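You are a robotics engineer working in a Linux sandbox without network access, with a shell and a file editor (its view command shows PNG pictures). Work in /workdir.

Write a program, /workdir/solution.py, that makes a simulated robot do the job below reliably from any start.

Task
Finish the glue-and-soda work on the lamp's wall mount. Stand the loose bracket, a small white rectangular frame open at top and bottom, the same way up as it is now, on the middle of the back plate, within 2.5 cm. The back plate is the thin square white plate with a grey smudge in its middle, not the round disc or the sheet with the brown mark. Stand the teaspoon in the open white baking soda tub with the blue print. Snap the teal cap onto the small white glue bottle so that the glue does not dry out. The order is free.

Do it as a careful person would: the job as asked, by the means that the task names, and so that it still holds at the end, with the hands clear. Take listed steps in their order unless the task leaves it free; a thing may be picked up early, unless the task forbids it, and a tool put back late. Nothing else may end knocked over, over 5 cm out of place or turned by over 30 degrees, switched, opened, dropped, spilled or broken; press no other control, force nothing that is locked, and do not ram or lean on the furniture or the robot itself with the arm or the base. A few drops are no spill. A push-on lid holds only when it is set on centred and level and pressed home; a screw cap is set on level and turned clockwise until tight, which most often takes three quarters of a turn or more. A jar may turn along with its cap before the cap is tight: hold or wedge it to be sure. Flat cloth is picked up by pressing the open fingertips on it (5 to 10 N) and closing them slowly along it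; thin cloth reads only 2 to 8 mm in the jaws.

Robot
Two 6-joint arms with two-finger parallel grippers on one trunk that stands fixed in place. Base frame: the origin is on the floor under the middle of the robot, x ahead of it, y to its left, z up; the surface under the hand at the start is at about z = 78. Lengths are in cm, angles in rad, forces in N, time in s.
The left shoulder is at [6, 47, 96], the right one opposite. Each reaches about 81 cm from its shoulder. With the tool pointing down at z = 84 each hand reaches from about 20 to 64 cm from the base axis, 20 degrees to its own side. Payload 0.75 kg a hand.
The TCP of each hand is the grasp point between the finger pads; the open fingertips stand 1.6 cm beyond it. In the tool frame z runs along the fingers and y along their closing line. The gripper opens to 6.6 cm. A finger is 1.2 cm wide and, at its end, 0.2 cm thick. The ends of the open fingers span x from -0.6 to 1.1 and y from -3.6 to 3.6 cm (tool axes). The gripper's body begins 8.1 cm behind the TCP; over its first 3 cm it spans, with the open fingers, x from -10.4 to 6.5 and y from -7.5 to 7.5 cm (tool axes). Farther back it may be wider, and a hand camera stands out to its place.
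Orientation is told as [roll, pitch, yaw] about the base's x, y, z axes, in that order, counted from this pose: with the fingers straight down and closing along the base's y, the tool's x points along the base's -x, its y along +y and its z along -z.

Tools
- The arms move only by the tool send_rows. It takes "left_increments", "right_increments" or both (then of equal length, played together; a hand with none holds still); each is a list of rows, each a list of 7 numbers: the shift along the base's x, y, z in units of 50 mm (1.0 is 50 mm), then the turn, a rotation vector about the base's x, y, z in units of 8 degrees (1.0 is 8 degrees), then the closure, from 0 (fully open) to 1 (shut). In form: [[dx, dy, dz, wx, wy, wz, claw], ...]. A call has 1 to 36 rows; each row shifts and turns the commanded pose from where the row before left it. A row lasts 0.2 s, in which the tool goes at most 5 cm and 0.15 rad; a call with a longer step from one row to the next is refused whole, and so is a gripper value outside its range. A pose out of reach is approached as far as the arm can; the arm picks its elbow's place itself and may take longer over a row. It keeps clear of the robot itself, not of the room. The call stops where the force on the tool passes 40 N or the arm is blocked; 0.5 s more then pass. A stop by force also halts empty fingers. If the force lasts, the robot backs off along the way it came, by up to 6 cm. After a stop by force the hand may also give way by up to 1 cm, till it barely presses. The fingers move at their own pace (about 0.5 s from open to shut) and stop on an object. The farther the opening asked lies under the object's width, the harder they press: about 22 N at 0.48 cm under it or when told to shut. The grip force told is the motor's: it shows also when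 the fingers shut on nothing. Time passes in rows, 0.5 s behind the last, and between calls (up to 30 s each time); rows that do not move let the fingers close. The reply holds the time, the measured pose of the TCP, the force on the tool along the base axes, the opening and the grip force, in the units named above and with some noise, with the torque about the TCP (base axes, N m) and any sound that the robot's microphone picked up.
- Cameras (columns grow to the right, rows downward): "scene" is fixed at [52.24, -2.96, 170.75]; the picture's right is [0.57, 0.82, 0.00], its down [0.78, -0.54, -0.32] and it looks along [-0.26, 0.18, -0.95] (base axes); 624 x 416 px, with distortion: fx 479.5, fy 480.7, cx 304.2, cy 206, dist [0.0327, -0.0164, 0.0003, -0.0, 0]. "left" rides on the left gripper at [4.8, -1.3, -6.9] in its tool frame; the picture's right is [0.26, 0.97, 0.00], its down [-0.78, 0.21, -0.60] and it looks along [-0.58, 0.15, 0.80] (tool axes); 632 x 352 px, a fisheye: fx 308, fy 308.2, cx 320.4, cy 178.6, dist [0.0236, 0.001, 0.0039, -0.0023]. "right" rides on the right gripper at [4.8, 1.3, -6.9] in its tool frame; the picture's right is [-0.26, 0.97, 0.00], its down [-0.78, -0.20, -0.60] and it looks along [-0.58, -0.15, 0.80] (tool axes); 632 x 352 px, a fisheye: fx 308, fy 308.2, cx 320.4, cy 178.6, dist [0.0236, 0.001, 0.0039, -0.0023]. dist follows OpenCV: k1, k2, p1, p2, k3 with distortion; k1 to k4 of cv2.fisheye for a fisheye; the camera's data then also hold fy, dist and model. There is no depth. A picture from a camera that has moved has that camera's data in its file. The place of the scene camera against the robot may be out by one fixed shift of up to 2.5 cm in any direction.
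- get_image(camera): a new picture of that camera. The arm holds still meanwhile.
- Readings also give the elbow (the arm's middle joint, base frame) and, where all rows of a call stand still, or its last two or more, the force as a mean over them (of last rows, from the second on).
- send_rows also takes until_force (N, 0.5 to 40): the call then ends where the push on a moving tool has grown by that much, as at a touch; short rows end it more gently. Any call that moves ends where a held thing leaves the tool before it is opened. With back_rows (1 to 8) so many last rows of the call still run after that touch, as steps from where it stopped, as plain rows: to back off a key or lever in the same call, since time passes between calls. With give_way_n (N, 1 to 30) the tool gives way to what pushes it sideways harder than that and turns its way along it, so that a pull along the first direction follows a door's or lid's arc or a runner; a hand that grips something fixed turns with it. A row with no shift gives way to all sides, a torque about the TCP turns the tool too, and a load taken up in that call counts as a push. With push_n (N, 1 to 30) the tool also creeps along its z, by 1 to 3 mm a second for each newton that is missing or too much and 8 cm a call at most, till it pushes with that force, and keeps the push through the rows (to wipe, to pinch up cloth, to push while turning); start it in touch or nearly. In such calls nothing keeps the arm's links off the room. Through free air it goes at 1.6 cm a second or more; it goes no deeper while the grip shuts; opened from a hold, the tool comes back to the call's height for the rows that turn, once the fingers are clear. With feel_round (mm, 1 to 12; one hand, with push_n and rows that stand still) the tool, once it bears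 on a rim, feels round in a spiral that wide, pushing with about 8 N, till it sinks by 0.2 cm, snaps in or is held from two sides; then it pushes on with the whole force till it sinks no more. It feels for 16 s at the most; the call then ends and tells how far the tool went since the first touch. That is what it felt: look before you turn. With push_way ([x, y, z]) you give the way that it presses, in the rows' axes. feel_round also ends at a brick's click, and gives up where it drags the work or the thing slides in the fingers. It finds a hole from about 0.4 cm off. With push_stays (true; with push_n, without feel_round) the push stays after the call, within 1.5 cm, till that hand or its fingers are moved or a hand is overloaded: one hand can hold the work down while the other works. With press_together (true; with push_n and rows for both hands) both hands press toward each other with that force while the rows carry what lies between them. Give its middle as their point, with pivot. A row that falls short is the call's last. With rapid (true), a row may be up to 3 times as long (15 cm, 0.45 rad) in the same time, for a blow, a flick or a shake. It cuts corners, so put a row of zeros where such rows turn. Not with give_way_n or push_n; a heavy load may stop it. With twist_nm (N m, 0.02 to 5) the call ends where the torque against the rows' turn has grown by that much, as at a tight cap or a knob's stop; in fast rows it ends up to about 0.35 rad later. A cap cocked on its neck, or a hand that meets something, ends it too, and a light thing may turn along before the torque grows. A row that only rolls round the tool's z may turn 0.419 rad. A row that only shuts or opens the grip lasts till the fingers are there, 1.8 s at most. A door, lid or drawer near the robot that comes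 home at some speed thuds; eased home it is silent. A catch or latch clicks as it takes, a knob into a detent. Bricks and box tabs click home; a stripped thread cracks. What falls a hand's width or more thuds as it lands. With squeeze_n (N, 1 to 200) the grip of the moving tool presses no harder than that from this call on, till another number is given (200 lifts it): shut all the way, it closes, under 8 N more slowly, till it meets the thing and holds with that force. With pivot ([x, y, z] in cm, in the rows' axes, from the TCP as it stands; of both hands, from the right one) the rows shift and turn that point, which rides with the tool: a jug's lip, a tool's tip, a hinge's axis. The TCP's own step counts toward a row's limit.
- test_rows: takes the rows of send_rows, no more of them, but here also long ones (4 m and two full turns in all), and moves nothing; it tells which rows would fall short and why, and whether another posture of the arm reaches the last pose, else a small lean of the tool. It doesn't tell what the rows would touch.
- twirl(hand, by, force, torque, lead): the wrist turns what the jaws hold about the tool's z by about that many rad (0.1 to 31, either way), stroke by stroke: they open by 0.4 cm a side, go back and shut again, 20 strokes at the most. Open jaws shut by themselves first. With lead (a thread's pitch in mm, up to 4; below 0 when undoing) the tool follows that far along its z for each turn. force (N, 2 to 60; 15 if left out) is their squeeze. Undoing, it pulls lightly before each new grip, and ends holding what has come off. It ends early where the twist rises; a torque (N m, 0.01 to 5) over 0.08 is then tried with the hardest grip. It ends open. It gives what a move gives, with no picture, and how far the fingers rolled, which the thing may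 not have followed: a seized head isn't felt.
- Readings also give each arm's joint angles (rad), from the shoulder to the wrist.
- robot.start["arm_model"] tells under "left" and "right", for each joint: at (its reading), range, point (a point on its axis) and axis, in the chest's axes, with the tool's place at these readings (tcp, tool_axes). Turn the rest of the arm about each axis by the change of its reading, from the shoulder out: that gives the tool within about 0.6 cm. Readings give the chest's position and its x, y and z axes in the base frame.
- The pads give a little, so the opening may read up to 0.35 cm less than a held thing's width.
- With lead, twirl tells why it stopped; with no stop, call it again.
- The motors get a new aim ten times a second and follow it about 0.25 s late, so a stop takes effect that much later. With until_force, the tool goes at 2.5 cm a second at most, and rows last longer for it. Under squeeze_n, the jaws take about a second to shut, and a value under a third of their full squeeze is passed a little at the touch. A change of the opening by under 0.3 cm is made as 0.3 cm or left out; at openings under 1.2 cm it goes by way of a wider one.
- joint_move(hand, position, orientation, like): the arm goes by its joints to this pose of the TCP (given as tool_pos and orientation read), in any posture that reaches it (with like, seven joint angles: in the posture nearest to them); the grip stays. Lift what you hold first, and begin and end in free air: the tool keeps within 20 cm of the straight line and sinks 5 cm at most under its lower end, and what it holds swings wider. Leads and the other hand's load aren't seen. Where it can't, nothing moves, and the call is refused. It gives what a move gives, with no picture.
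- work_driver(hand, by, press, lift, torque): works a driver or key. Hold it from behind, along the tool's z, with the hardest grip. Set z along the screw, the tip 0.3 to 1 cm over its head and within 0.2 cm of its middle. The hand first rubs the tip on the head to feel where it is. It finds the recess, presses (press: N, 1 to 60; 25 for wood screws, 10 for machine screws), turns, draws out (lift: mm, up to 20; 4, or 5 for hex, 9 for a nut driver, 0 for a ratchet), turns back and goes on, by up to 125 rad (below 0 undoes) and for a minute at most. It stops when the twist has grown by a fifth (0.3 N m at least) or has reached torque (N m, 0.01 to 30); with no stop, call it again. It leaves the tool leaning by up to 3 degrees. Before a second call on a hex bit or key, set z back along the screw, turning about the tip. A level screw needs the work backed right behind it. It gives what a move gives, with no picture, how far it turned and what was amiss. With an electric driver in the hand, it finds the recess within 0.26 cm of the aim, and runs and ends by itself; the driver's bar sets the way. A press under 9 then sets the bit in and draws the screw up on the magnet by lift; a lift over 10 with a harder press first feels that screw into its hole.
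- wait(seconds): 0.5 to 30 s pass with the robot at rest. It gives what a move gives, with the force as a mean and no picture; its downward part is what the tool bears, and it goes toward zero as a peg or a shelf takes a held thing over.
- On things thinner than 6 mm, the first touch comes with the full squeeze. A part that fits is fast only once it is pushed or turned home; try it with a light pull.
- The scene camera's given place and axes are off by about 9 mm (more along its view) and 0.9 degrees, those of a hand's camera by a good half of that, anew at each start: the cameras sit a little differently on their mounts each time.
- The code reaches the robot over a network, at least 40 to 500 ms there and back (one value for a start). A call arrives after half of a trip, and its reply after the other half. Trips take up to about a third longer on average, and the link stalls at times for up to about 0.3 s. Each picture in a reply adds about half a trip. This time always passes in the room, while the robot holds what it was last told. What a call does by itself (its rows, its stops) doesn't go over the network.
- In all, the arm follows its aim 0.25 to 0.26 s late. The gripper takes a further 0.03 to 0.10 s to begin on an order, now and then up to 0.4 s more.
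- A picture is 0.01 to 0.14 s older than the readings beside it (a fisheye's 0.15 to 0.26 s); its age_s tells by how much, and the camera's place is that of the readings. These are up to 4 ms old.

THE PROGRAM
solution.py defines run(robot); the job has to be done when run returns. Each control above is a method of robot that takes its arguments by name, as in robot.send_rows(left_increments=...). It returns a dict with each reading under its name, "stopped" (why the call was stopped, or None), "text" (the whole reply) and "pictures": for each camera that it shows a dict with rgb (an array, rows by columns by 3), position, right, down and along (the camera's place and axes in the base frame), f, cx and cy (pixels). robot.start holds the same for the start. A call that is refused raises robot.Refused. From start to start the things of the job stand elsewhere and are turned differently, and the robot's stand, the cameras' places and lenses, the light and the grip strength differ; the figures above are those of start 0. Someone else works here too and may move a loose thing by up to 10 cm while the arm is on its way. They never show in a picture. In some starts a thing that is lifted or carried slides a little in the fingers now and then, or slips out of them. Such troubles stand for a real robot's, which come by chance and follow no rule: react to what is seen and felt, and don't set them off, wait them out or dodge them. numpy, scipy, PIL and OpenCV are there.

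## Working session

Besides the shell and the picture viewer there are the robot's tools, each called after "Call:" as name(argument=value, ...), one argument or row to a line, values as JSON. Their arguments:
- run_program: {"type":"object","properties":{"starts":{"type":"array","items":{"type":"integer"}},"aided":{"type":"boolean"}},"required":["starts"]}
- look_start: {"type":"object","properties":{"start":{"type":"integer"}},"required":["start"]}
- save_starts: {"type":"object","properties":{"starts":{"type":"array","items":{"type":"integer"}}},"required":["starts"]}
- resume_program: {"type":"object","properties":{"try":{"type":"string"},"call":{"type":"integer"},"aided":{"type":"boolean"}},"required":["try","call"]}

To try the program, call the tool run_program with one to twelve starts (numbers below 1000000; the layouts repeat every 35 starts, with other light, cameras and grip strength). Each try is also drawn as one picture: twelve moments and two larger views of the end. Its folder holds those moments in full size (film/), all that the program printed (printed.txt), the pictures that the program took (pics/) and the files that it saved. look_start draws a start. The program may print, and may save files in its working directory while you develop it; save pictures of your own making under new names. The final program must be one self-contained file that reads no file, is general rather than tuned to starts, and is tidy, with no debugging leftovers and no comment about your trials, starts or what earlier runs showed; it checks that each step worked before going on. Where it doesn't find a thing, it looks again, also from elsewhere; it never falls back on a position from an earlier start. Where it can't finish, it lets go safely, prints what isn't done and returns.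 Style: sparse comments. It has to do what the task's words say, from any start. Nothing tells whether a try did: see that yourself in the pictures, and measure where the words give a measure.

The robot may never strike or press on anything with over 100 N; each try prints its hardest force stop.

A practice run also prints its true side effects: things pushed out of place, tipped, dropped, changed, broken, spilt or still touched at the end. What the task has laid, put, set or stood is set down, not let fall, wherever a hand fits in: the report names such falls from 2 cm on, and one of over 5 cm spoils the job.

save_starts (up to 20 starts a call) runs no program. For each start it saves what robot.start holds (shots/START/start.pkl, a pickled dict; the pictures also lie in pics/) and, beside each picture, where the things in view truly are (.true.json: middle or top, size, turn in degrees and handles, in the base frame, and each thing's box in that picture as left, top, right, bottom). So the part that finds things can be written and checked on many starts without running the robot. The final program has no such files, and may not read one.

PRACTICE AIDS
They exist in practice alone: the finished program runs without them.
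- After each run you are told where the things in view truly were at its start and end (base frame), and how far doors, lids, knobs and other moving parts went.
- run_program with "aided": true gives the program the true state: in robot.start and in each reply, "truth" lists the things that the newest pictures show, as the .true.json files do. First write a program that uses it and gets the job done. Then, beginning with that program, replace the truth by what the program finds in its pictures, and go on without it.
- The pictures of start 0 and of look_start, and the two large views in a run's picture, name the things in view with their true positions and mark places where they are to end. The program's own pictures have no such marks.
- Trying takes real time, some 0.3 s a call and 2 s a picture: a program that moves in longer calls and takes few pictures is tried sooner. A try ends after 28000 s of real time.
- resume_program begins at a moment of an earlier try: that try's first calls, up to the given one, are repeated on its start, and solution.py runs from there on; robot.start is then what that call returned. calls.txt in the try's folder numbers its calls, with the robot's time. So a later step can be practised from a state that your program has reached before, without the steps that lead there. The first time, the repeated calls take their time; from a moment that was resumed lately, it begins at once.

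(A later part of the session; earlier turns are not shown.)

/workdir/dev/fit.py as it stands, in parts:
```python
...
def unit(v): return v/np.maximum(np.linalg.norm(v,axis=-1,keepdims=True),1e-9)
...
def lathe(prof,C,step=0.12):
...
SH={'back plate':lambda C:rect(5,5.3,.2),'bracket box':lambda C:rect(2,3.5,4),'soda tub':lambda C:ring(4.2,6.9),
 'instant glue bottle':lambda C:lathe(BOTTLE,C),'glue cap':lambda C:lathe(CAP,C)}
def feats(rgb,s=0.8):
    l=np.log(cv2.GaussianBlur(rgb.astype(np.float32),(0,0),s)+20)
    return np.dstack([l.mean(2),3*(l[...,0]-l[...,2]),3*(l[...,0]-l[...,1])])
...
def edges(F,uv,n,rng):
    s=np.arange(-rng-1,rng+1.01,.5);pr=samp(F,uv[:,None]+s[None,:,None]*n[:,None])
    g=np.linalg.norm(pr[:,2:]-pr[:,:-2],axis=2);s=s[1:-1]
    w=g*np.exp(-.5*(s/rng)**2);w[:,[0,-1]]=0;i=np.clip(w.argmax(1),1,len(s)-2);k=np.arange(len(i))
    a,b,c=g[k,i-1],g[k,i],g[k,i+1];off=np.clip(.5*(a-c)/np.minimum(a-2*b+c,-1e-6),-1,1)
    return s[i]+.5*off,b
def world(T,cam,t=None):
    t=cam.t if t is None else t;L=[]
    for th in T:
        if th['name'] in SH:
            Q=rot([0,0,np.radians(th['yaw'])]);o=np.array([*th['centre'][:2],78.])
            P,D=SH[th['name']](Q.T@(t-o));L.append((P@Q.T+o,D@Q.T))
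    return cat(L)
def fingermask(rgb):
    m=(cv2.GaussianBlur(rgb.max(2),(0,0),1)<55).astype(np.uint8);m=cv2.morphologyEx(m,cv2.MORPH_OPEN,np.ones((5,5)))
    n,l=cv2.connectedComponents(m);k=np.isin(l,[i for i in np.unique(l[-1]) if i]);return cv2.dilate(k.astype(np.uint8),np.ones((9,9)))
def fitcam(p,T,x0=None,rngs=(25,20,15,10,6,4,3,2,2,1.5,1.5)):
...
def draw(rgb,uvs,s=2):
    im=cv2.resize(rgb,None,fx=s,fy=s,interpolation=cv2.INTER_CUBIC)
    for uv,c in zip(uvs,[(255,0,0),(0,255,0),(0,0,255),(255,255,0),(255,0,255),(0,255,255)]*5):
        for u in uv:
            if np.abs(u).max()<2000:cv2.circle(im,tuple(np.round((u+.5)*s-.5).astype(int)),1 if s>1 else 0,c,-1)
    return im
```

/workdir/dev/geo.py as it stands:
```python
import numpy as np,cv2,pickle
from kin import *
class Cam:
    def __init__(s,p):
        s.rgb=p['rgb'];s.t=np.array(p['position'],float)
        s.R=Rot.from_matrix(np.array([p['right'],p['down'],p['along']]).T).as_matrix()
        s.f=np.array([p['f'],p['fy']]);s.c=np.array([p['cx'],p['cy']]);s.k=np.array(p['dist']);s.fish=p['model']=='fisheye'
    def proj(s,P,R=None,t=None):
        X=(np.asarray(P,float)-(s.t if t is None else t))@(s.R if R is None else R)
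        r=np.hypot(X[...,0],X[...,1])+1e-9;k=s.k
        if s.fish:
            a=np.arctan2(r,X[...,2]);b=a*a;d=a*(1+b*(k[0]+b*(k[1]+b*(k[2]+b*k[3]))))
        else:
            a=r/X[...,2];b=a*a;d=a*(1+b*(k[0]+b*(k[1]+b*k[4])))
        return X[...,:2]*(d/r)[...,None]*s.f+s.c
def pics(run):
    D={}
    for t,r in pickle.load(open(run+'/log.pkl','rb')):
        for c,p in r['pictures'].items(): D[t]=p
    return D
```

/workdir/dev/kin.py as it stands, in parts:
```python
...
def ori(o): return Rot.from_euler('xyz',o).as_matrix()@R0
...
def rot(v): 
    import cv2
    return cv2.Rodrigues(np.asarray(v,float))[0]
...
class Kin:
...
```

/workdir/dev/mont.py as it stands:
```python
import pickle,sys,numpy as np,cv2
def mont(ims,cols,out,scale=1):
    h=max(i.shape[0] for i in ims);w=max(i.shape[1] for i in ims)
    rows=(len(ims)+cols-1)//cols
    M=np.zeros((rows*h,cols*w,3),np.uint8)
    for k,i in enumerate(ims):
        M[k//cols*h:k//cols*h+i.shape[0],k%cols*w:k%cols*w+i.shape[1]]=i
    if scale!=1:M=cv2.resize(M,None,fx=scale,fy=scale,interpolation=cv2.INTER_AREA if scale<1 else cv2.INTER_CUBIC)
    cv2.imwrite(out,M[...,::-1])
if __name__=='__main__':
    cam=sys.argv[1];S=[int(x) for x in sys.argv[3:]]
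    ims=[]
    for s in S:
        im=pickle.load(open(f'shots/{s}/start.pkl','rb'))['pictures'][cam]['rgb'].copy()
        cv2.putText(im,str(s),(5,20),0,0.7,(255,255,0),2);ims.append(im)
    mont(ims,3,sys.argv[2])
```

```bash
cd /workdir; cat > dev/gt.py <<'E'
import sys,json;sys.path.insert(0,'/workdir/dev')
from fit import *
import fit
np.set_printoptions(precision=2,suppress=True,linewidth=200)
def truth(s):
    T={}
    for c in ['scene','left','right']:
        for t in json.load(open(f'/workdir/shots/{s%35}/pics/000_{c}.true.json'))['things']:T.setdefault(t['name'],t)
    return T
def tensor(rgb,s):
    F=feats(rgb,1.);gx=cv2.Sobel(F,-1,1,0)/8;gy=cv2.Sobel(F,-1,0,1)/8
    a,b,c=(gx*gx).sum(2),(gx*gy).sum(2),(gy*gy).sum(2);m=a+c+.02**2
    return cv2.GaussianBlur(np.dstack([(a-c)/m,2*b/m])*(1-fingermask(rgb))[...,None],(0,0),s).astype(np.float32)
def coarse(items,T,h):
    g=np.radians(np.arange(-9,9.1,1.));G=np.stack(np.meshgrid(g,g,g,indexing='ij'),-1).reshape(-1,3);Rs=Rot.from_rotvec(G).as_matrix();S=0
    for t,r in items:
        p=r['pictures'][h];cam=Cam(p);st=r['state'];Rt=ori(st[h+'_orientation']);pt=np.array(st[h+'_tool_pos'])
        P,D=world([x for x in T if x['name'] in('back plate','soda tub','bracket box')],cam);uv=cam.proj(P);k=(uv>-20).all(1)&(uv<[650,300]).all(1);P,D,uv=P[k][::2],D[k][::2],uv[k][::2]
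        if len(P)<5:continue
        n=unit(cam.proj(P+.01*D)-uv)[:,::-1]*[1,-1]
        X=np.einsum('ni,gij->gnj',(P-pt)@Rt,Rs)@Rt.T+pt
        E=cv2.remap(tensor(cam.rgb,3),cam.proj(X).astype(np.float32),None,cv2.INTER_LINEAR)
        S=S+(E[...,0]*(n[:,0]**2-n[:,1]**2)+E[...,1]*2*n[:,0]*n[:,1]).sum(1)
    return G[S.argmax()]
if __name__=='__main__':
  OUT={}
  for s in (0,3,12,26):
    L=pickle.load(open(f'runs/004_start{s}/log.pkl','rb'));T=list(truth(s).values())
    for h in('left','right'):
        items=[(t,r) for t,r in L if h in r['pictures'] and t.startswith(h) and '_f' not in t]
        w=coarse(items,T,h);print(s,h,np.degrees(w));OUT[s,h]=[]
        for t,r in items:
            p=r['pictures'][h];cam=Cam(p);st=r['state'];Rt=ori(st[h+'_orientation']);pt=np.array(st[h+'_tool_pos'])
            ww=Rt@w;x0=np.r_[rot(ww)@(cam.t-pt)+pt-cam.t,ww]
            o=fitcam(p,T,x0,(14,10,8,6,4,3,2,2,1.5,1.5))
            if o is None:continue
            x=o[0];dp=rot(x[3:])@(pt-cam.t)+cam.t+x[:3]-pt
            OUT[s,h].append((t,r,o))
            if s in(0,):print(' ',t.ljust(8),'tool rot',np.degrees(Rt.T@x[3:]),'tcp shift w',dp,'t',Rt.T@dp,'sd',np.degrees(o[1][3:]).max().round(2),round(o[2],2),o[4])
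  pickle.dump(OUT,open('dev/gt.pkl','wb'))
E
python3 dev/gt.py
```

```text
0 left [ 4.  1. -6.]
  left0    tool rot [ 4.06 -1.52 -4.  ] tcp shift w [-0.77  0.26  0.1 ] t [ 0.81 -0.08 -0.11] sd 0.35 0.93 168
  left1    tool rot [-0.75 -1.75 -2.66] tcp shift w [0.39 0.28 1.14] t [ 0.38  0.2  -1.16] sd 0.63 0.59 296
  left2    tool rot [ 2.47 -3.69 -4.43] tcp shift w [0.21 0.82 0.65] t [ 0.71  0.4  -0.68] sd 0.23 0.77 193
  left3    tool rot [ 3.02  2.33 -3.77] tcp shift w [-0.84 -0.29  0.23] t [ 0.86  0.15 -0.28] sd 0.18 0.73 257
  left4    tool rot [ 3.6   1.48 -3.59] tcp shift w [-0.8  -0.31  0.18] t [ 0.86 -0.09 -0.16] sd 0.12 0.71 263
  left5    tool rot [ 2.27  0.71 -5.89] tcp shift w [-0.51 -0.4  -0.13] t [ 0.65 -0.08  0.01] sd 0.23 0.8 212
  left6    tool rot [ 2.88 -2.54 -5.06] tcp shift w [-0.51  0.2  -0.22] t [ 0.57 -0.12  0.12] sd 0.18 0.78 490
  left7    tool rot [ 0.93  1.43 -4.46] tcp shift w [-0.01 -0.76 -0.84] t [-0.6  -0.31  0.91] sd 0.31 0.77 192
  left8    tool rot [ 0.38  1.87 -3.8 ] tcp shift w [ 0.12  0.4  -0.29] t [0.41 0.08 0.29] sd 0.85 0.7 151
  left9    tool rot [ 3.05  0.89 -4.54] tcp shift w [-1.09 -0.26  0.  ] t [ 1.11  0.16 -0.11] sd 0.29 0.75 207
  left10   tool rot [ 2.41  2.96 -5.72] tcp shift w [ 0.82 -1.1  -0.78] t [-0.95  0.05  1.25] sd 0.26 0.68 366
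  left11   tool rot [ 3.06 -1.06 -5.15] tcp shift w [-0.74 -0.26 -0.27] t [ 0.75 -0.31  0.17] sd 0.24 0.93 211
  left12   tool rot [ 0.02 -1.84  0.11] tcp shift w [ 0.58 -1.18  0.7 ] t [-1.28  0.48 -0.62] sd 0.73 0.75 292
  left13   tool rot [ 0.92  0.08 -3.21] tcp shift w [-0.1   0.45 -0.09] t [ 0.44 -0.08  0.14] sd 1.07 0.54 238
  left14   tool rot [ 4.12 -0.11 -3.  ] tcp shift w [-0.85  0.03  0.14] t [ 0.86 -0.06 -0.05] sd 0.17 0.85 225
  left15   tool rot [ 3.12  0.71 -4.37] tcp shift w [-0.86 -0.62 -0.01] t [ 0.88 -0.6   0.02] sd 0.12 0.73 265
  left16   tool rot [ 2.88 -1.41 -5.68] tcp shift w [-0.67  0.17 -0.  ] t [ 0.66 -0.   -0.19] sd 0.21 0.88 209
  left17   tool rot [ 2.91  0.19 -5.56] tcp shift w [-0.71 -0.29  0.18] t [ 0.64 -0.4  -0.25] sd 0.16 0.65 375
  left18   tool rot [ 2.4  -2.48 -5.75] tcp shift w [-0.44  0.4   0.05] t [ 0.56 -0.02 -0.22] sd 0.17 0.85 269
  left19   tool rot [ 0.9  -2.69 -5.59] tcp shift w [-0.28  0.22 -0.02] t [ 0.33 -0.11 -0.09] sd 0.17 0.78 460
0 right [ 4.  0. -2.]
  right0   tool rot [ 3.73  1.36 -1.58] tcp shift w [-0.05  0.77  0.3 ] t [-0.76 -0.33 -0.09] sd 0.22 0.62 413
  right1   tool rot [ 1.59  1.3  -1.82] tcp shift w [ 0.98 -0.25 -1.07] t [-0.44 -0.83  1.13] sd 0.21 0.74 206
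  right2   tool rot [ 3.06  1.27 -1.69] tcp shift w [ 1.2   0.24 -0.78] t [-1.08 -0.12  0.96] sd 0.29 0.88 159
  right3   tool rot [ 0.55  2.81 -1.14] tcp shift w [ 0.45  0.35 -0.6 ] t [-0.33 -0.25  0.71] sd 0.22 0.65 352
  right4   tool rot [ 1.07  0.77 -1.91] tcp shift w [ 0.52  0.23 -1.02] t [ 0.09 -0.34  1.11] sd 0.22 0.74 248
  right5   tool rot [ 1.83  0.1  -1.84] tcp shift w [ 0.39 -0.35 -0.86] t [ 0.22 -0.55  0.82] sd 0.26 0.74 237
  right6   tool rot [ 2.18  0.29 -2.73] tcp shift w [ 0.38  0.65 -0.06] t [-0.41 -0.54  0.33] sd 0.25 0.62 414
  right7   tool rot [ 0.79  1.65 -1.57] tcp shift w [ 1.04 -0.1  -1.2 ] t [-0.33 -0.86  1.3 ] sd 0.17 0.79 246
  right8   tool rot [-0.34  1.75 -1.17] tcp shift w [ 0.08  0.6  -0.98] t [-0.32  0.03  1.1 ] sd 0.21 0.6 354
  right9   tool rot [ 1.76  2.66 -1.87] tcp shift w [ 1.28  0.8  -0.73] t [-1.13 -0.22  1.23] sd 0.26 0.85 190
  right10  tool rot [ 0.6  -0.98 -1.12] tcp shift w [ 0.28 -0.04 -1.22] t [ 0.3  -0.16  1.2 ] sd 0.2 0.62 390
  right11  tool rot [ 2.13  1.19 -1.83] tcp shift w [ 0.95 -0.52 -0.81] t [-0.57 -0.92  0.81] sd 0.4 0.77 126
  right12  tool rot [ 1.43  1.61 -1.63] tcp shift w [ 1.04 -0.21 -0.98] t [-0.47 -0.85  1.07] sd 0.18 0.66 225
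  right13  tool rot [ 3.39 -0.26 -0.2 ] tcp shift w [ 0.68 -0.4  -0.84] t [-0.56 -0.6   0.81] sd 2.82 0.85 41
  right14  tool rot [-0.08  2.22  4.18] tcp shift w [-0.06 -0.41 -0.24] t [0.39 0.23 0.13] sd 0.33 0.62 384
  right15  tool rot [ 0.55 -0.14 -3.33] tcp shift w [ 0.17  0.05 -0.03] t [ 0.07 -0.16  0.06] sd 0.2 0.69 475
  right16  tool rot [ 0.52  1.46 -1.06] tcp shift w [ 0.62  0.45 -1.41] t [-0.25 -0.41  1.53] sd 0.24 0.7 376
  right17  tool rot [-0.8   1.11 -0.81] tcp shift w [ 1.05  0.27 -1.21] t [-0.19 -0.77  1.42] sd 0.19 0.69 289
  right18  tool rot [0.36 2.31 0.06] tcp shift w [ 0.64  0.52 -1.62] t [-0.44 -0.46  1.7 ] sd 0.32 0.65 325
  right19  tool rot [ 0.54  1.31 -1.46] tcp shift w [ 1.03 -0.27 -1.47] t [-0.34 -0.99  1.48] sd 0.3 0.67 363
3 left [ 4. -2.  0.]
3 right [2. 0. 4.]
12 left [-2.  0. -2.]
12 right [-1.  1.  4.]
26 left [-1. -1. -1.]
26 right [ 4. -1.  3.]
```

```bash
cd /workdir; python3 - <<'E'
import sys;sys.path.insert(0,'/workdir/dev')
from gt import *
from mont import mont
O=pickle.load(open('dev/gt.pkl','rb'))
ims=[]
for k,i in [((0,'right'),0),((0,'right'),3),((0,'right'),16),((0,'left'),6)]:
    t,r,o=O[k][i];ims.append(draw(r['pictures'][k[1]]['rgb'][:240,100:600],[o[3]-[100,0]],2))
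mont(ims,2,'dev/m1.png')
E
```

```text
(no output)
```

View /workdir/dev/m1.png

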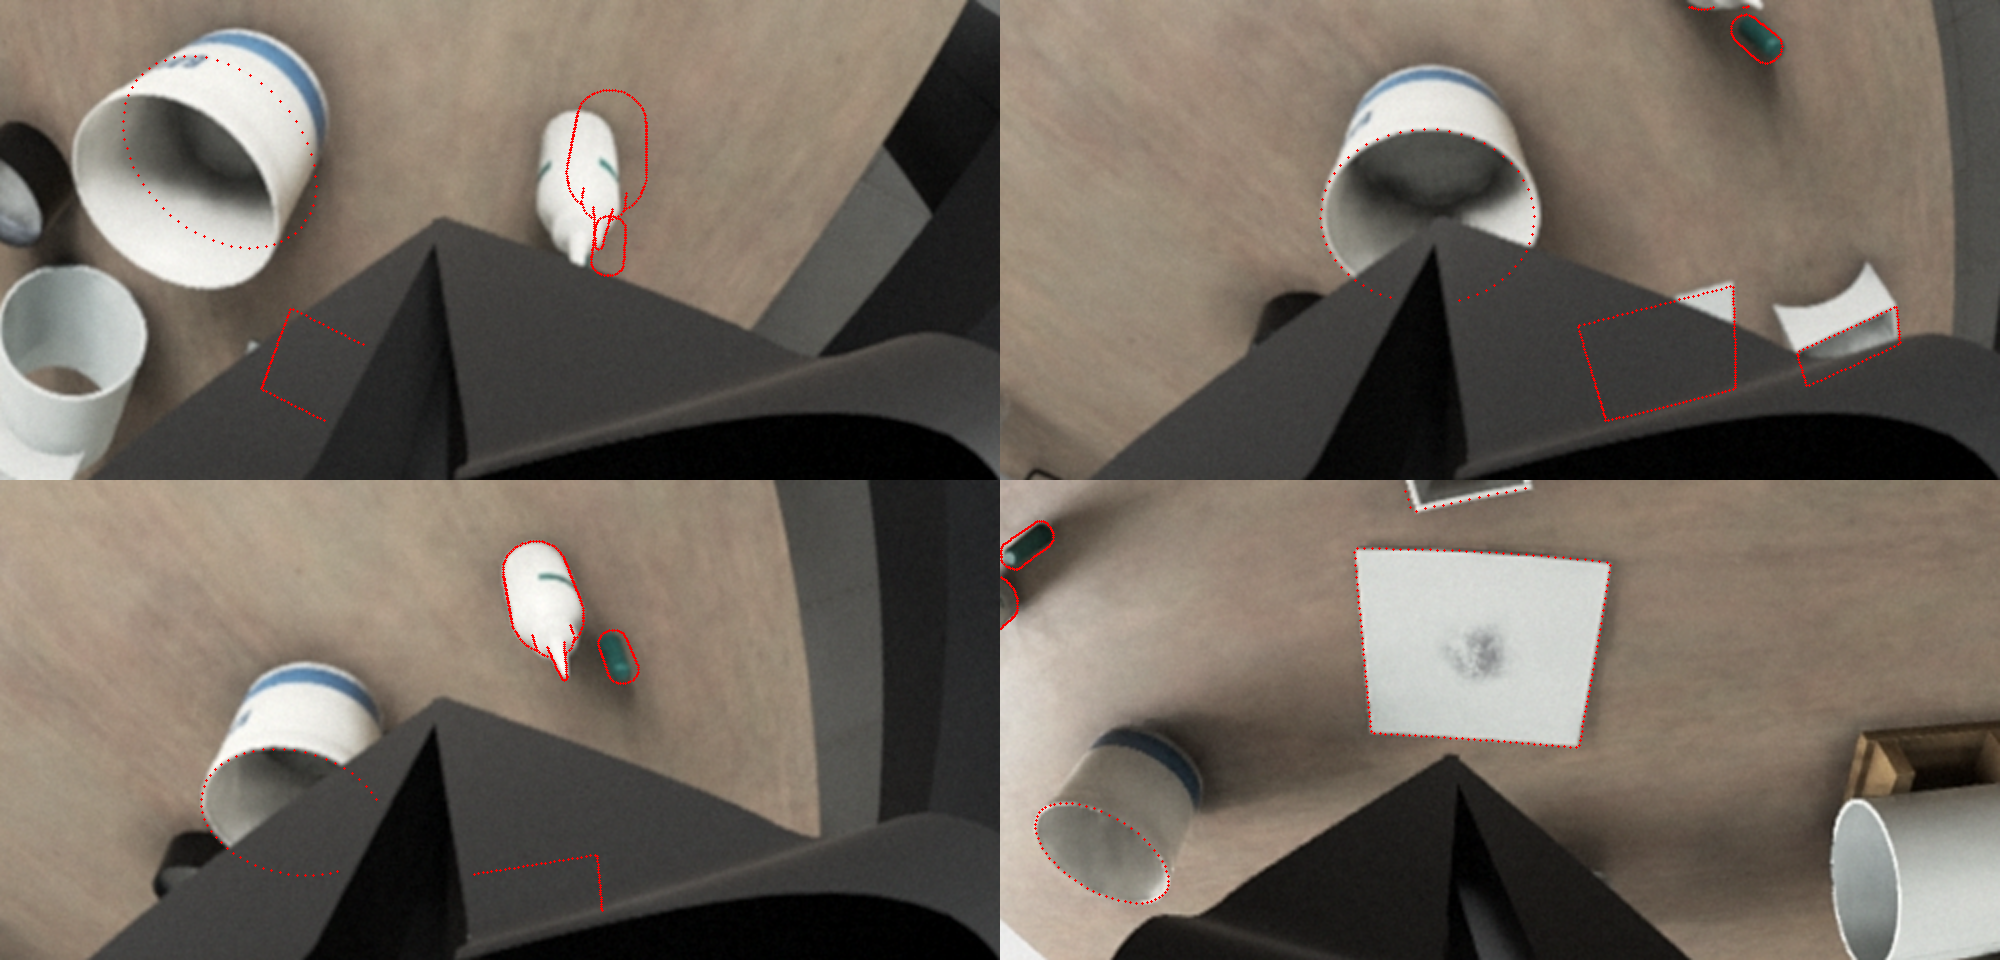

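```bash
cd /workdir; cat > dev/shape.py <<'E'
import sys;sys.path.insert(0,'/workdir/dev')
from gt import *
from mont import mont
from scipy.optimize import least_squares
PROF={'instant glue bottle':[(0,0),(1.25,0),(1.4,.2),(1.4,4.4),(1.25,4.9),(.95,5.3),(.72,5.45),(.72,6.15),(.32,6.35),(.1,8.6),(0,8.6)],
 'glue cap':[(0,0),(.6,0),(.58,2.5),(.35,2.8),(0,2.8)],'soda tub':[(0,0),(3.8,0),(4.0,5.5),(4.2,6.9),(0,6.9)]}
PROF={k:np.array(v,float) for k,v in PROF.items()}
def param(P,prof):
    rz=np.c_[np.hypot(P[:,0],P[:,1]),P[:,2]];d=np.diff(prof,axis=0)
    u=np.clip(((rz[:,None]-prof[:-1])*d).sum(2)/(d*d).sum(1),0,1);e=np.linalg.norm(rz[:,None]-prof[:-1]-u[...,None]*d,axis=2);i=e.argmin(1)
    return i,u[np.arange(len(i)),i],np.arctan2(P[:,1],P[:,0])
def unparam(c,prof):
    i,u,f=c;rz=prof[i]+u[:,None]*(prof[i+1]-prof[i]);return np.c_[rz[:,0]*np.cos(f),rz[:,0]*np.sin(f),rz[:,1]]
def fm(rgb):
    m=(cv2.GaussianBlur(rgb.max(2),(0,0),1)<85)&(cv2.GaussianBlur(rgb[...,0].astype(np.float32)-rgb[...,2],(0,0),2)<12);m=cv2.morphologyEx(m.astype(np.uint8),cv2.MORPH_OPEN,np.ones((7,7)))
    n,l=cv2.connectedComponents(m);k=np.isin(l,[i for i in np.unique(l[-1]) if i]);return cv2.dilate(k.astype(np.uint8),np.ones((11,11)))
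if __name__=='__main__':
  D=pics('runs/003_start0');T=truth(0);L=dict((t,r) for t,r in pickle.load(open('runs/003_start0/log.pkl','rb')))
  tags=['b100','b94','b91','b91b','bt30','bt50c','c88','c84','k95','k88','p95','t95','t88t']
  cams=[Cam(D[t]) for t in tags];Fs=[feats(c.rgb,.6) for c in cams];Ms=[fm(c.rgb) for c in cams]
  X=np.array([[-.6,-.35,0,*np.radians([-2.4,1.6,5.2])] if t[0] in 'bct' else [-.64,-.38,0,*np.radians([-3.4,0,4.8])] for t in tags]);X0=X.copy()
  names=list(PROF);free=[(n,i,j) for n in names for i in range(1,len(PROF[n])-1) for j in (0,1) if not (j==1 and PROF[n][i,1]==0)]
  s0=np.array([PROF[n][i,j] for n,i,j in free]);s=s0.copy();off=np.zeros((5,2));objs=names+['back plate','bracket box']
  def profs(s):
    Q={k:v.copy() for k,v in PROF.items()}
    for (n,i,j),v in zip(free,s):Q[n][i,j]=v
    for n in Q:Q[n][-1,1]=Q[n][-2,1]
    return Q
  pr=lambda c,x,P:c.proj(P,rot(x[3:])@c.R,c.t+x[:3])
  def pts(k,c,Q,off):
    n=objs[k];o=np.array([*(T[n]['centre'][:2]+off[k]),78]);return (unparam(c,Q[n]) if n in Q else c)+o
  for it,rng in enumerate((10,8,6,4,3,2,2,2,1.5,1.5)):
    Q=profs(s);obs=[]
    for j,cam in enumerate(cams):
        for k,n in enumerate(objs):
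            o=np.array([*(T[n]['centre'][:2]+off[k]),78])
            if n in Q:P,Dr=lathe(Q[n],cam.t+X[j,:3]-o,.1 if k<2 else .3);c=param(P,Q[n])
            else:P,Dr=SH[n](0);Z=rot([0,0,np.radians(T[n]['yaw'])]);P=P@Z.T;Dr=Dr@Z.T;c=P
            uv=pr(cam,X[j],P+o);nn=unit(pr(cam,X[j],P+o+.01*Dr)-uv)[:,::-1]*[1,-1]
            ok=(uv>3).all(1)&(uv<[628,348]).all(1);ok[ok]=Ms[j][uv[ok,1].astype(int),uv[ok,0].astype(int)]==0
            if ok.sum()<5:continue
            c=tuple(a[ok] for a in c) if n in Q else c[ok];d,g=edges(Fs[j],uv[ok],nn[ok],rng)
            obs.append((j,k,c,uv[ok]+d[:,None]*nn[ok],nn[ok],np.minimum(g/.06,1)))
    def res(v):
        X=v[:6*len(cams)].reshape(-1,6);s=v[6*len(cams):-10];off=v[-10:].reshape(5,2);Q=profs(s)
        return np.concatenate([((pr(cams[j],X[j],pts(k,c,Q,off))-m)*nn).sum(1)*w for j,k,c,m,nn,w in obs])
    v=np.r_[X.ravel(),s,off.ravel()];v0=np.r_[X0.ravel(),s0,np.zeros(10)];sd=np.r_[np.tile([.3]*3+[.02]*3,len(cams)),np.full(len(s),.08 if it>2 else .001),np.full(10,.02)]
    r0=res(v);Jm=np.array([(res(v+1e-4*e)-r0)/1e-4 for e in np.eye(len(v))]).T;dx=0*v
    for i in range(8):
        w=1/(1+((r0+Jm@dx)/(rng/4))**2)**2;dx=-np.linalg.solve((Jm.T*w)@Jm+np.diag(sd**-2.),(Jm.T*w)@r0+(v-v0)/sd**2)
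    v+=dx;X=v[:6*len(cams)].reshape(-1,6);s=v[6*len(cams):-10];off=v[-10:].reshape(5,2)
  for n,q in profs(s).items():print(n,q.round(2).tolist())
  print(off,np.median(np.abs(r0)))
  for t,x in zip(tags,X):print(t,x[:3],np.degrees(x[3:]))
  Q=profs(s);ims=[]
  for t,(x0,y0,w,h) in [('c84',(215,70,150,250)),('c88',(220,50,150,250)),('bt30',(280,0,300,250))]:
    j=tags.index(t);ims.append(draw(cams[j].rgb[y0:y0+h,x0:x0+w],[pr(cams[j],X[j],pts(k,c,Q,off))-[x0,y0] for jj,k,c,*_ in obs if jj==j],3))
  cv2.imwrite('dev/m1.png',np.hstack(ims)[...,::-1])
E
python3 dev/shape.py
```

```text
instant glue bottle [[0.0, 0.0], [1.25, 0.0], [1.44, 0.12], [1.42, 4.43], [1.29, 4.92], [0.95, 5.3], [0.74, 5.45], [0.84, 6.24], [0.33, 6.35], [0.03, 8.57], [0.0, 8.57]]
glue cap [[0.0, 0.0], [0.58, 0.0], [0.5, 2.54], [0.34, 2.79], [0.0, 2.79]]
soda tub [[0.0, 0.0], [3.8, 0.0], [4.12, 5.49], [4.22, 6.81], [0.0, 6.81]]
[[ 0.02  0.  ]
 [-0.01 -0.  ]
 [-0.    0.  ]
 [-0.02 -0.01]
 [ 0.01  0.  ]] 0.3177596032619616
b100 [-0.77  0.04 -0.26] [-3.12  1.13  3.94]
b94 [-0.65 -0.23 -0.03] [-2.4   1.65  4.54]
b91 [-0.7  -0.15  0.01] [-2.54  1.58  4.77]
b91b [-0.7  -0.16  0.  ] [-2.42  1.59  4.78]
bt30 [-0.59 -0.15  0.04] [-2.88  2.23  4.97]
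bt50c [-0.31 -0.05 -0.13] [-3.87  2.29  5.28]
c88 [-0.85 -0.24 -0.01] [-2.51  1.1   5.35]
c84 [-0.77 -0.05  0.23] [-2.78  1.61  5.46]
k95 [-0.66 -0.41 -0.06] [-3.44 -0.2   4.83]
k88 [-0.55 -0.53  0.  ] [-3.14 -0.15  5.41]
p95 [-0.7  -0.15 -0.12] [-3.64 -0.59  4.5 ]
t95 [-0.5  -0.53  0.07] [-2.25  2.14  6.06]
t88t [-0.49 -0.35  0.06] [-3.78  1.8   5.41]
```

View /workdir/dev/m1.png

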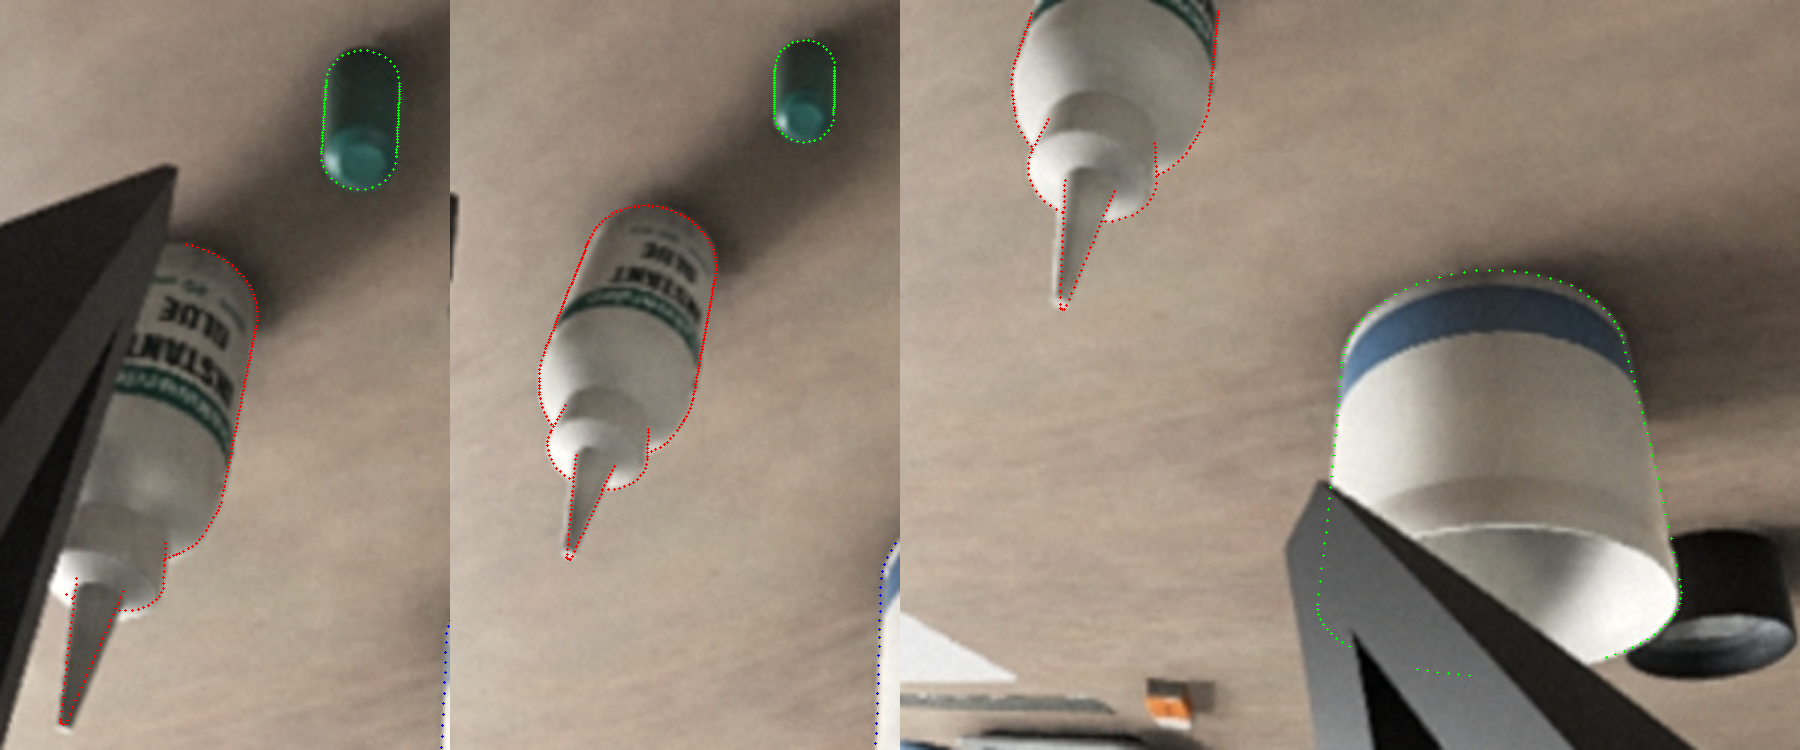

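```bash
cd /workdir; cat > dev/gt2.py <<'E'
import sys;sys.path.insert(0,'/workdir/dev')
from gt import *
from shape import fm
fit.fingermask=fm
BOT=[(0,0),(1.27,0),(1.42,.12),(1.42,4.43),(1.29,4.92),(.95,5.3),(.79,5.4),(.8,6.15),(.35,6.38),(.09,8.6),(0,8.6)]
CP=[(0,0),(.58,0),(.5,2.54),(.34,2.8),(0,2.8)];TUB=[(0,0),(3.8,0),(4.12,5.5),(4.22,6.85),(0,6.85)]
SH.update({'instant glue bottle':lambda C:lathe(BOT,C,.25),'glue cap':lambda C:lathe(CP,C,.25),'soda tub':lambda C:lathe(TUB,C,.35)})
def tens(rgb,s,M):
    F=feats(rgb,1.);gx=cv2.Sobel(F,-1,1,0)/8;gy=cv2.Sobel(F,-1,0,1)/8
    a,b,c=(gx*gx).sum(2),(gx*gy).sum(2),(gy*gy).sum(2);m=a+c+.035**2
    return cv2.GaussianBlur(np.dstack([(a-c)/m,2*b/m])*(1-M)[...,None],(0,0),s).astype(np.float32)
g=np.radians(np.arange(-9,9.1,.9));G=np.stack(np.meshgrid(g,g,g[::2],indexing='ij'),-1).reshape(-1,3);Rs=Rot.from_rotvec(G).as_matrix()
def one(r,h,T):
    p=r['pictures'][h];cam=Cam(p);st=r['state'];Rt=ori(st[h+'_orientation']);pt=np.array(st[h+'_tool_pos']);M=fm(cam.rgb)
    P,D=world(T,cam);uv=cam.proj(P);k=(uv>-25).all(1)&(uv<[655,300]).all(1);P,D,uv=P[k][::2],D[k][::2],uv[k][::2]
    n=unit(cam.proj(P+.01*D)-uv)[:,::-1]*[1,-1]
    X=np.einsum('ni,gij->gnj',(P-pt)@Rt,Rs)@Rt.T+pt
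    E=cv2.remap(tens(cam.rgb,2.5,M),cam.proj(X).astype(np.float32),None,cv2.INTER_LINEAR)
    S=(E[...,0]*(n[:,0]**2-n[:,1]**2)+E[...,1]*2*n[:,0]*n[:,1]).sum(1);best=None;Ef=tens(cam.rgb,.8,M)
    for c in range(4):
        w=G[S.argmax()];S[np.linalg.norm(G-w,axis=1)<np.radians(2.5)]=-1e9;ww=Rt@w
        o=fitcam(p,T,np.r_[rot(ww)@(cam.t-pt)+pt-cam.t,ww],(10,8,6,4,4,3,2,2,1.5,1.5))
        if o is None:continue
        x=o[0];R=rot(x[3:])@cam.R;P,D=world(T,cam,cam.t+x[:3]);uv=cam.proj(P,R,cam.t+x[:3]);n=unit(cam.proj(P+.01*D,R,cam.t+x[:3])-uv)[:,::-1]*[1,-1]
        E=cv2.remap(Ef,uv[None].astype(np.float32),None,cv2.INTER_LINEAR)[0];sc=(E[...,0]*(n[:,0]**2-n[:,1]**2)+E[...,1]*2*n[:,0]*n[:,1]).sum()
        if best is None or sc>best[0]:best=(sc,o)
    return best
if __name__=='__main__':
  OUT={}
  for s in (0,3,12,26):
    L=pickle.load(open(f'runs/004_start{s}/log.pkl','rb'));T=list(truth(s).values())
    for h in('left','right'):
        OUT[s,h]=[]
        for t,r in [(t,r) for t,r in L if h in r['pictures'] and t.startswith(h) and '_f' not in t]:
            b=one(r,h,T)
            if b:OUT[s,h].append((t,r,b[1],b[0]))
  pickle.dump(OUT,open('dev/gt.pkl','wb'))
E
time python3 dev/gt2.py; cat > dev/an.py <<'E'
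import sys;sys.path.insert(0,'/workdir/dev')
from gt import *
O=pickle.load(open('dev/gt.pkl','rb'))
for (s,h),L in O.items():
    if (s,h) not in [(0,'left'),(0,'right'),(12,'left')]:continue
    print(s,h);K=Kin(pickle.load(open(f'shots/{s}/start.pkl','rb')),h);rows=[]
    for t,r,o,sc in L:
        cam=Cam(r['pictures'][h]);st=r['state'];Rt=ori(st[h+'_orientation']);pt=np.array(st[h+'_tool_pos']);q=np.array(st[h+'_joint angles'])[J]
        x=o[0];dp=rot(x[3:])@(pt-cam.t)+cam.t+x[:3]-pt;Z=rot([0,0,q[0]*(-1 if h=='left' else 1)])
        if o[2]>.7:rows.append((q[5],f' q {q} rot_arm {np.degrees(Z.T@x[3:]).round(1)} dp_arm {Z.T@dp} sd {np.degrees(o[1][3:]).max():.1f} {o[2]:.2f} {sc:.0f}'))
    for _,l in sorted(rows):print(l)
E
python3 dev/an.py
```

```text
0 left
 q [ 0.59  0.61  0.87  0.01  1.76 -1.22] rot_arm [-1.6 -0.7  4.1] dp_arm [-0.06 -0.21  0.4 ] sd 0.6 0.81 111
 q [ 0.43 -0.28  2.29  0.04  0.88 -0.98] rot_arm [-3.2 -1.8  5. ] dp_arm [-0.3  -0.05 -0.09] sd 0.3 1.00 191
 q [ 0.45 -0.07  2.16  0.03  0.93 -0.97] rot_arm [-5.1 -0.   3.8] dp_arm [-0.18  0.85  0.64] sd 0.3 0.77 155
 q [ 0.75  0.35  1.47  0.01  1.35 -0.95] rot_arm [-3.6 -0.4  4. ] dp_arm [0.04 0.16 0.35] sd 0.7 0.75 109
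 q [ 0.61  0.39  1.37  0.02  1.32 -0.86] rot_arm [-2.  -0.6  4.7] dp_arm [-0.16 -0.4   0.52] sd 0.7 0.78 123
 q [ 0.39 -0.61  2.55  0.09  0.76 -0.84] rot_arm [-3.9 -1.7  4.8] dp_arm [-0.23 -0.08 -0.1 ] sd 0.1 0.78 243
 q [ 0.74  0.4   1.19  0.01  1.68 -0.83] rot_arm [-2.8 -0.4  4. ] dp_arm [ 0.08 -0.16  0.34] sd 0.4 0.82 151
 q [ 0.39 -0.26  2.22  0.04  0.85 -0.64] rot_arm [-4.  -1.4  4.5] dp_arm [-0.32  0.11  0.  ] sd 0.2 0.83 288
 q [ 0.46 -0.07  1.98  0.01  1.06 -0.14] rot_arm [-3.9 -1.9  4.4] dp_arm [-0.5  -0.09 -0.18] sd 0.2 0.86 310
 q [ 0.66  0.21  1.78  0.01  0.85 -0.12] rot_arm [-4.2 -2.   4.7] dp_arm [-0.56  0.05  0.03] sd 0.2 0.86 173
 q [0.69 0.47 1.23 0.   1.43 0.26] rot_arm [-3.6 -2.5  4. ] dp_arm [-0.74 -0.27  0.12] sd 0.4 0.87 190
 q [ 0.52 -0.04  1.93 -0.01  1.09  0.43] rot_arm [-3.1 -2.5  4.6] dp_arm [-0.57 -0.62 -0.3 ] sd 0.3 0.90 215
 q [ 0.68  0.26  1.78 -0.01  0.79  0.44] rot_arm [-3.4 -2.7  4.7] dp_arm [-0.68 -0.33 -0.06] sd 0.3 0.84 222
 q [0.69 0.74 0.78 0.01 1.75 0.58] rot_arm [-2.7 -1.4  3.7] dp_arm [-0.27 -0.65  0.  ] sd 0.2 0.82 243
 q [ 0.83  0.15  1.86 -0.02  0.9   0.74] rot_arm [-3.5 -2.   4.7] dp_arm [-0.36 -0.67  0.12] sd 0.2 0.77 243
 q [0.81 0.52 1.35 0.   1.38 0.83] rot_arm [-2.7 -1.7  4.5] dp_arm [-0.24 -0.87  0.12] sd 0.1 0.81 200
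 q [ 0.69  0.68  0.96 -0.01  1.57  0.94] rot_arm [-2.8 -1.4  4. ] dp_arm [-0.11 -0.78  0.04] sd 0.1 0.77 267
 q [ 0.57 -0.13  2.17 -0.07  0.74  1.13] rot_arm [-3.5 -1.8  5. ] dp_arm [-0.2  -0.7  -0.04] sd 0.2 0.88 170
 q [ 0.85  0.19  1.68 -0.02  1.11  1.24] rot_arm [-3.1 -1.6  4.6] dp_arm [ 0.01 -0.93  0.11] sd 0.3 0.85 207
 q [ 0.74  0.45  1.13 -0.02  1.48  1.26] rot_arm [-3.3 -1.1  3.9] dp_arm [ 0.2  -0.75  0.02] sd 0.3 0.73 217
0 right
 q [ 0.98  0.73  0.98  0.03  1.23 -1.23] rot_arm [0.2 1.5 2. ] dp_arm [ 0.49  0.04 -1.05] sd 0.2 0.97 169
 q [ 0.96  0.56  1.13  0.04  1.16 -1.06] rot_arm [-0.2  0.9  1.6] dp_arm [ 0.51  0.03 -1.19] sd 0.5 0.92 170
 q [ 0.85  0.85  0.41  0.04  1.62 -1.05] rot_arm [-0.8  1.7  1.5] dp_arm [ 0.6   0.21 -1.14] sd 0.4 0.81 186
 q [ 0.95  0.39  1.45  0.05  0.93 -1.05] rot_arm [-0.5  1.3  1.5] dp_arm [ 0.75  0.16 -1.17] sd 0.7 0.93 147
 q [ 0.88  0.8   0.79  0.03  1.2  -1.04] rot_arm [-0.9  1.4  1.5] dp_arm [ 0.7   0.13 -1.08] sd 0.3 0.81 181
 q [ 0.89  0.7   0.88  0.04  1.28 -0.48] rot_arm [-0.8  1.3  1.4] dp_arm [ 0.73 -0.28 -1.15] sd 0.4 0.83 158
 q [ 0.98  0.75  0.76  0.03  1.5  -0.35] rot_arm [-1.   1.4  1.3] dp_arm [ 0.62 -0.41 -1.23] sd 0.3 0.84 164
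 q [ 0.99  0.47  1.15  0.03  1.28 -0.32] rot_arm [-0.4  1.4  1.2] dp_arm [ 0.84 -0.5  -1.72] sd 0.5 0.80 156
 q [ 0.9   0.84  0.74  0.03  1.2  -0.29] rot_arm [-0.5  1.1  1. ] dp_arm [ 0.75 -0.55 -1.09] sd 0.3 0.87 111
 q [ 0.9   0.87  0.43  0.03  1.6  -0.27] rot_arm [-0.8  1.   1.6] dp_arm [ 0.51 -0.52 -1.35] sd 0.3 0.81 152
 q [ 1.02  0.89  0.56  0.03  1.24 -0.25] rot_arm [-1.3  1.   1.6] dp_arm [ 0.7  -0.6  -1.05] sd 0.4 0.80 167
 q [0.92 0.86 0.52 0.02 1.52 0.06] rot_arm [-2.5  0.2  0.9] dp_arm [-0.03 -0.12 -0.87] sd 0.4 0.77 180
 q [0.93 0.77 0.69 0.01 1.38 0.18] rot_arm [-0.8  1.9  1.6] dp_arm [ 0.73 -0.99 -1.2 ] sd 0.2 0.82 243
 q [1.02 0.83 0.5  0.02 1.68 0.23] rot_arm [-0.9  1.   1.6] dp_arm [ 0.26 -0.91 -1.47] sd 0.2 0.84 190
 q [0.91 0.75 1.   0.02 0.98 0.29] rot_arm [-0.9  2.   1.7] dp_arm [ 0.77 -0.98 -1.13] sd 0.2 0.79 189
 q [ 0.96  0.59  0.96 -0.01  1.21  0.46] rot_arm [-0.7  2.1  1.6] dp_arm [ 0.72 -1.26 -1.23] sd 0.2 0.82 235
 q [0.94 0.73 0.82 0.   1.23 0.51] rot_arm [-1.   2.   1.6] dp_arm [ 0.58 -1.15 -1.21] sd 0.2 0.81 215
 q [ 0.96  0.58  1.1  -0.02  1.03  0.77] rot_arm [-0.9  2.2  1.7] dp_arm [ 0.49 -1.32 -1.23] sd 0.4 0.86 148
 q [1.   0.77 0.81 0.   1.31 0.85] rot_arm [-2.3  3.2  0.4] dp_arm [ 0.5  -0.22 -0.46] sd 0.3 0.81 160
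 q [ 0.96  0.7   0.87 -0.02  1.15  1.11] rot_arm [-1.2  3.3 -0.8] dp_arm [ 0.14 -0.95 -0.72] sd 2.8 0.78 66
12 left
 q [ 0.53 -0.15  2.09  0.05  0.98 -1.33] rot_arm [-0.1  2.3  2.1] dp_arm [ 0.55 -0.26 -0.99] sd 0.9 1.00 91
 q [ 0.59  0.39  1.5   0.02  1.43 -1.12] rot_arm [0.8 1.1 2.3] dp_arm [ 0.04 -0.03 -0.88] sd 1.4 1.00 79
 q [ 0.71  0.03  1.79  0.03  1.2  -0.74] rot_arm [-0.1  1.2  2.3] dp_arm [ 0.28  0.24 -1.1 ] sd 1.4 1.00 81
 q [ 0.61  0.12  1.8   0.02  1.22 -0.53] rot_arm [0.2 1.6 2.3] dp_arm [ 0.51  0.39 -1.01] sd 1.6 1.00 88
 q [ 0.75  0.49  1.2   0.02  1.28 -0.44] rot_arm [0.  2.5 3.2] dp_arm [ 0.59  0.43 -0.37] sd 0.6 0.83 68
 q [ 0.75  0.23  1.55  0.02  1.36 -0.34] rot_arm [ 0.9 -0.6  2.5] dp_arm [-0.33  0.33 -1.12] sd 0.4 0.84 117
 q [ 0.83  0.19  1.63  0.02  1.14 -0.05] rot_arm [-0.8 -1.2  2.1] dp_arm [-0.67  0.88 -0.68] sd 0.4 0.76 136
 q [0.65 0.16 1.78 0.02 1.19 0.01] rot_arm [-2.1  0.4  2.2] dp_arm [ 0.22  1.36 -0.88] sd 0.5 0.90 114
 q [ 0.68 -0.04  1.87  0.01  1.22  0.04] rot_arm [-2.3  0.1  2.1] dp_arm [ 0.05  1.61 -0.95] sd 0.6 0.86 128
 q [0.82 0.81 0.76 0.01 1.74 0.04] rot_arm [0.5 1.7 3.1] dp_arm [ 0.3   0.88 -0.79] sd 0.4 0.85 127
 q [0.79 0.79 0.6  0.01 1.69 0.26] rot_arm [-0.1  1.1  3.2] dp_arm [ 0.19  1.02 -0.83] sd 0.9 0.84 66
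 q [0.79 0.51 1.2  0.   1.2  0.39] rot_arm [-0.2 -0.2  2.7] dp_arm [-0.07  0.99 -0.74] sd 0.9 0.82 78
 q [0.79 0.52 1.22 0.   1.16 0.45] rot_arm [-0.7  1.2  2.7] dp_arm [ 0.26  1.18 -0.87] sd 0.9 0.89 81
 q [ 0.82  0.39  1.32 -0.01  1.14  0.55] rot_arm [-0.4  1.6  2.9] dp_arm [ 0.47  0.99 -0.87] sd 0.3 0.88 137
 q [0.86 0.61 0.93 0.01 1.66 0.72] rot_arm [0.5 1.9 3. ] dp_arm [ 0.25  1.22 -0.94] sd 0.3 0.78 236
 q [ 0.87  0.34  1.45 -0.01  1.18  0.98] rot_arm [-0.3  1.4  2.7] dp_arm [ 0.07  1.34 -0.93] sd 0.2 0.86 277
 q [ 0.84  0.04  1.89 -0.03  0.96  0.99] rot_arm [-0.5  1.4  2.6] dp_arm [ 0.15  1.34 -0.87] sd 0.2 0.85 243
real	1m4.606s
user	1m1.388s
sys	0m3.987s
```

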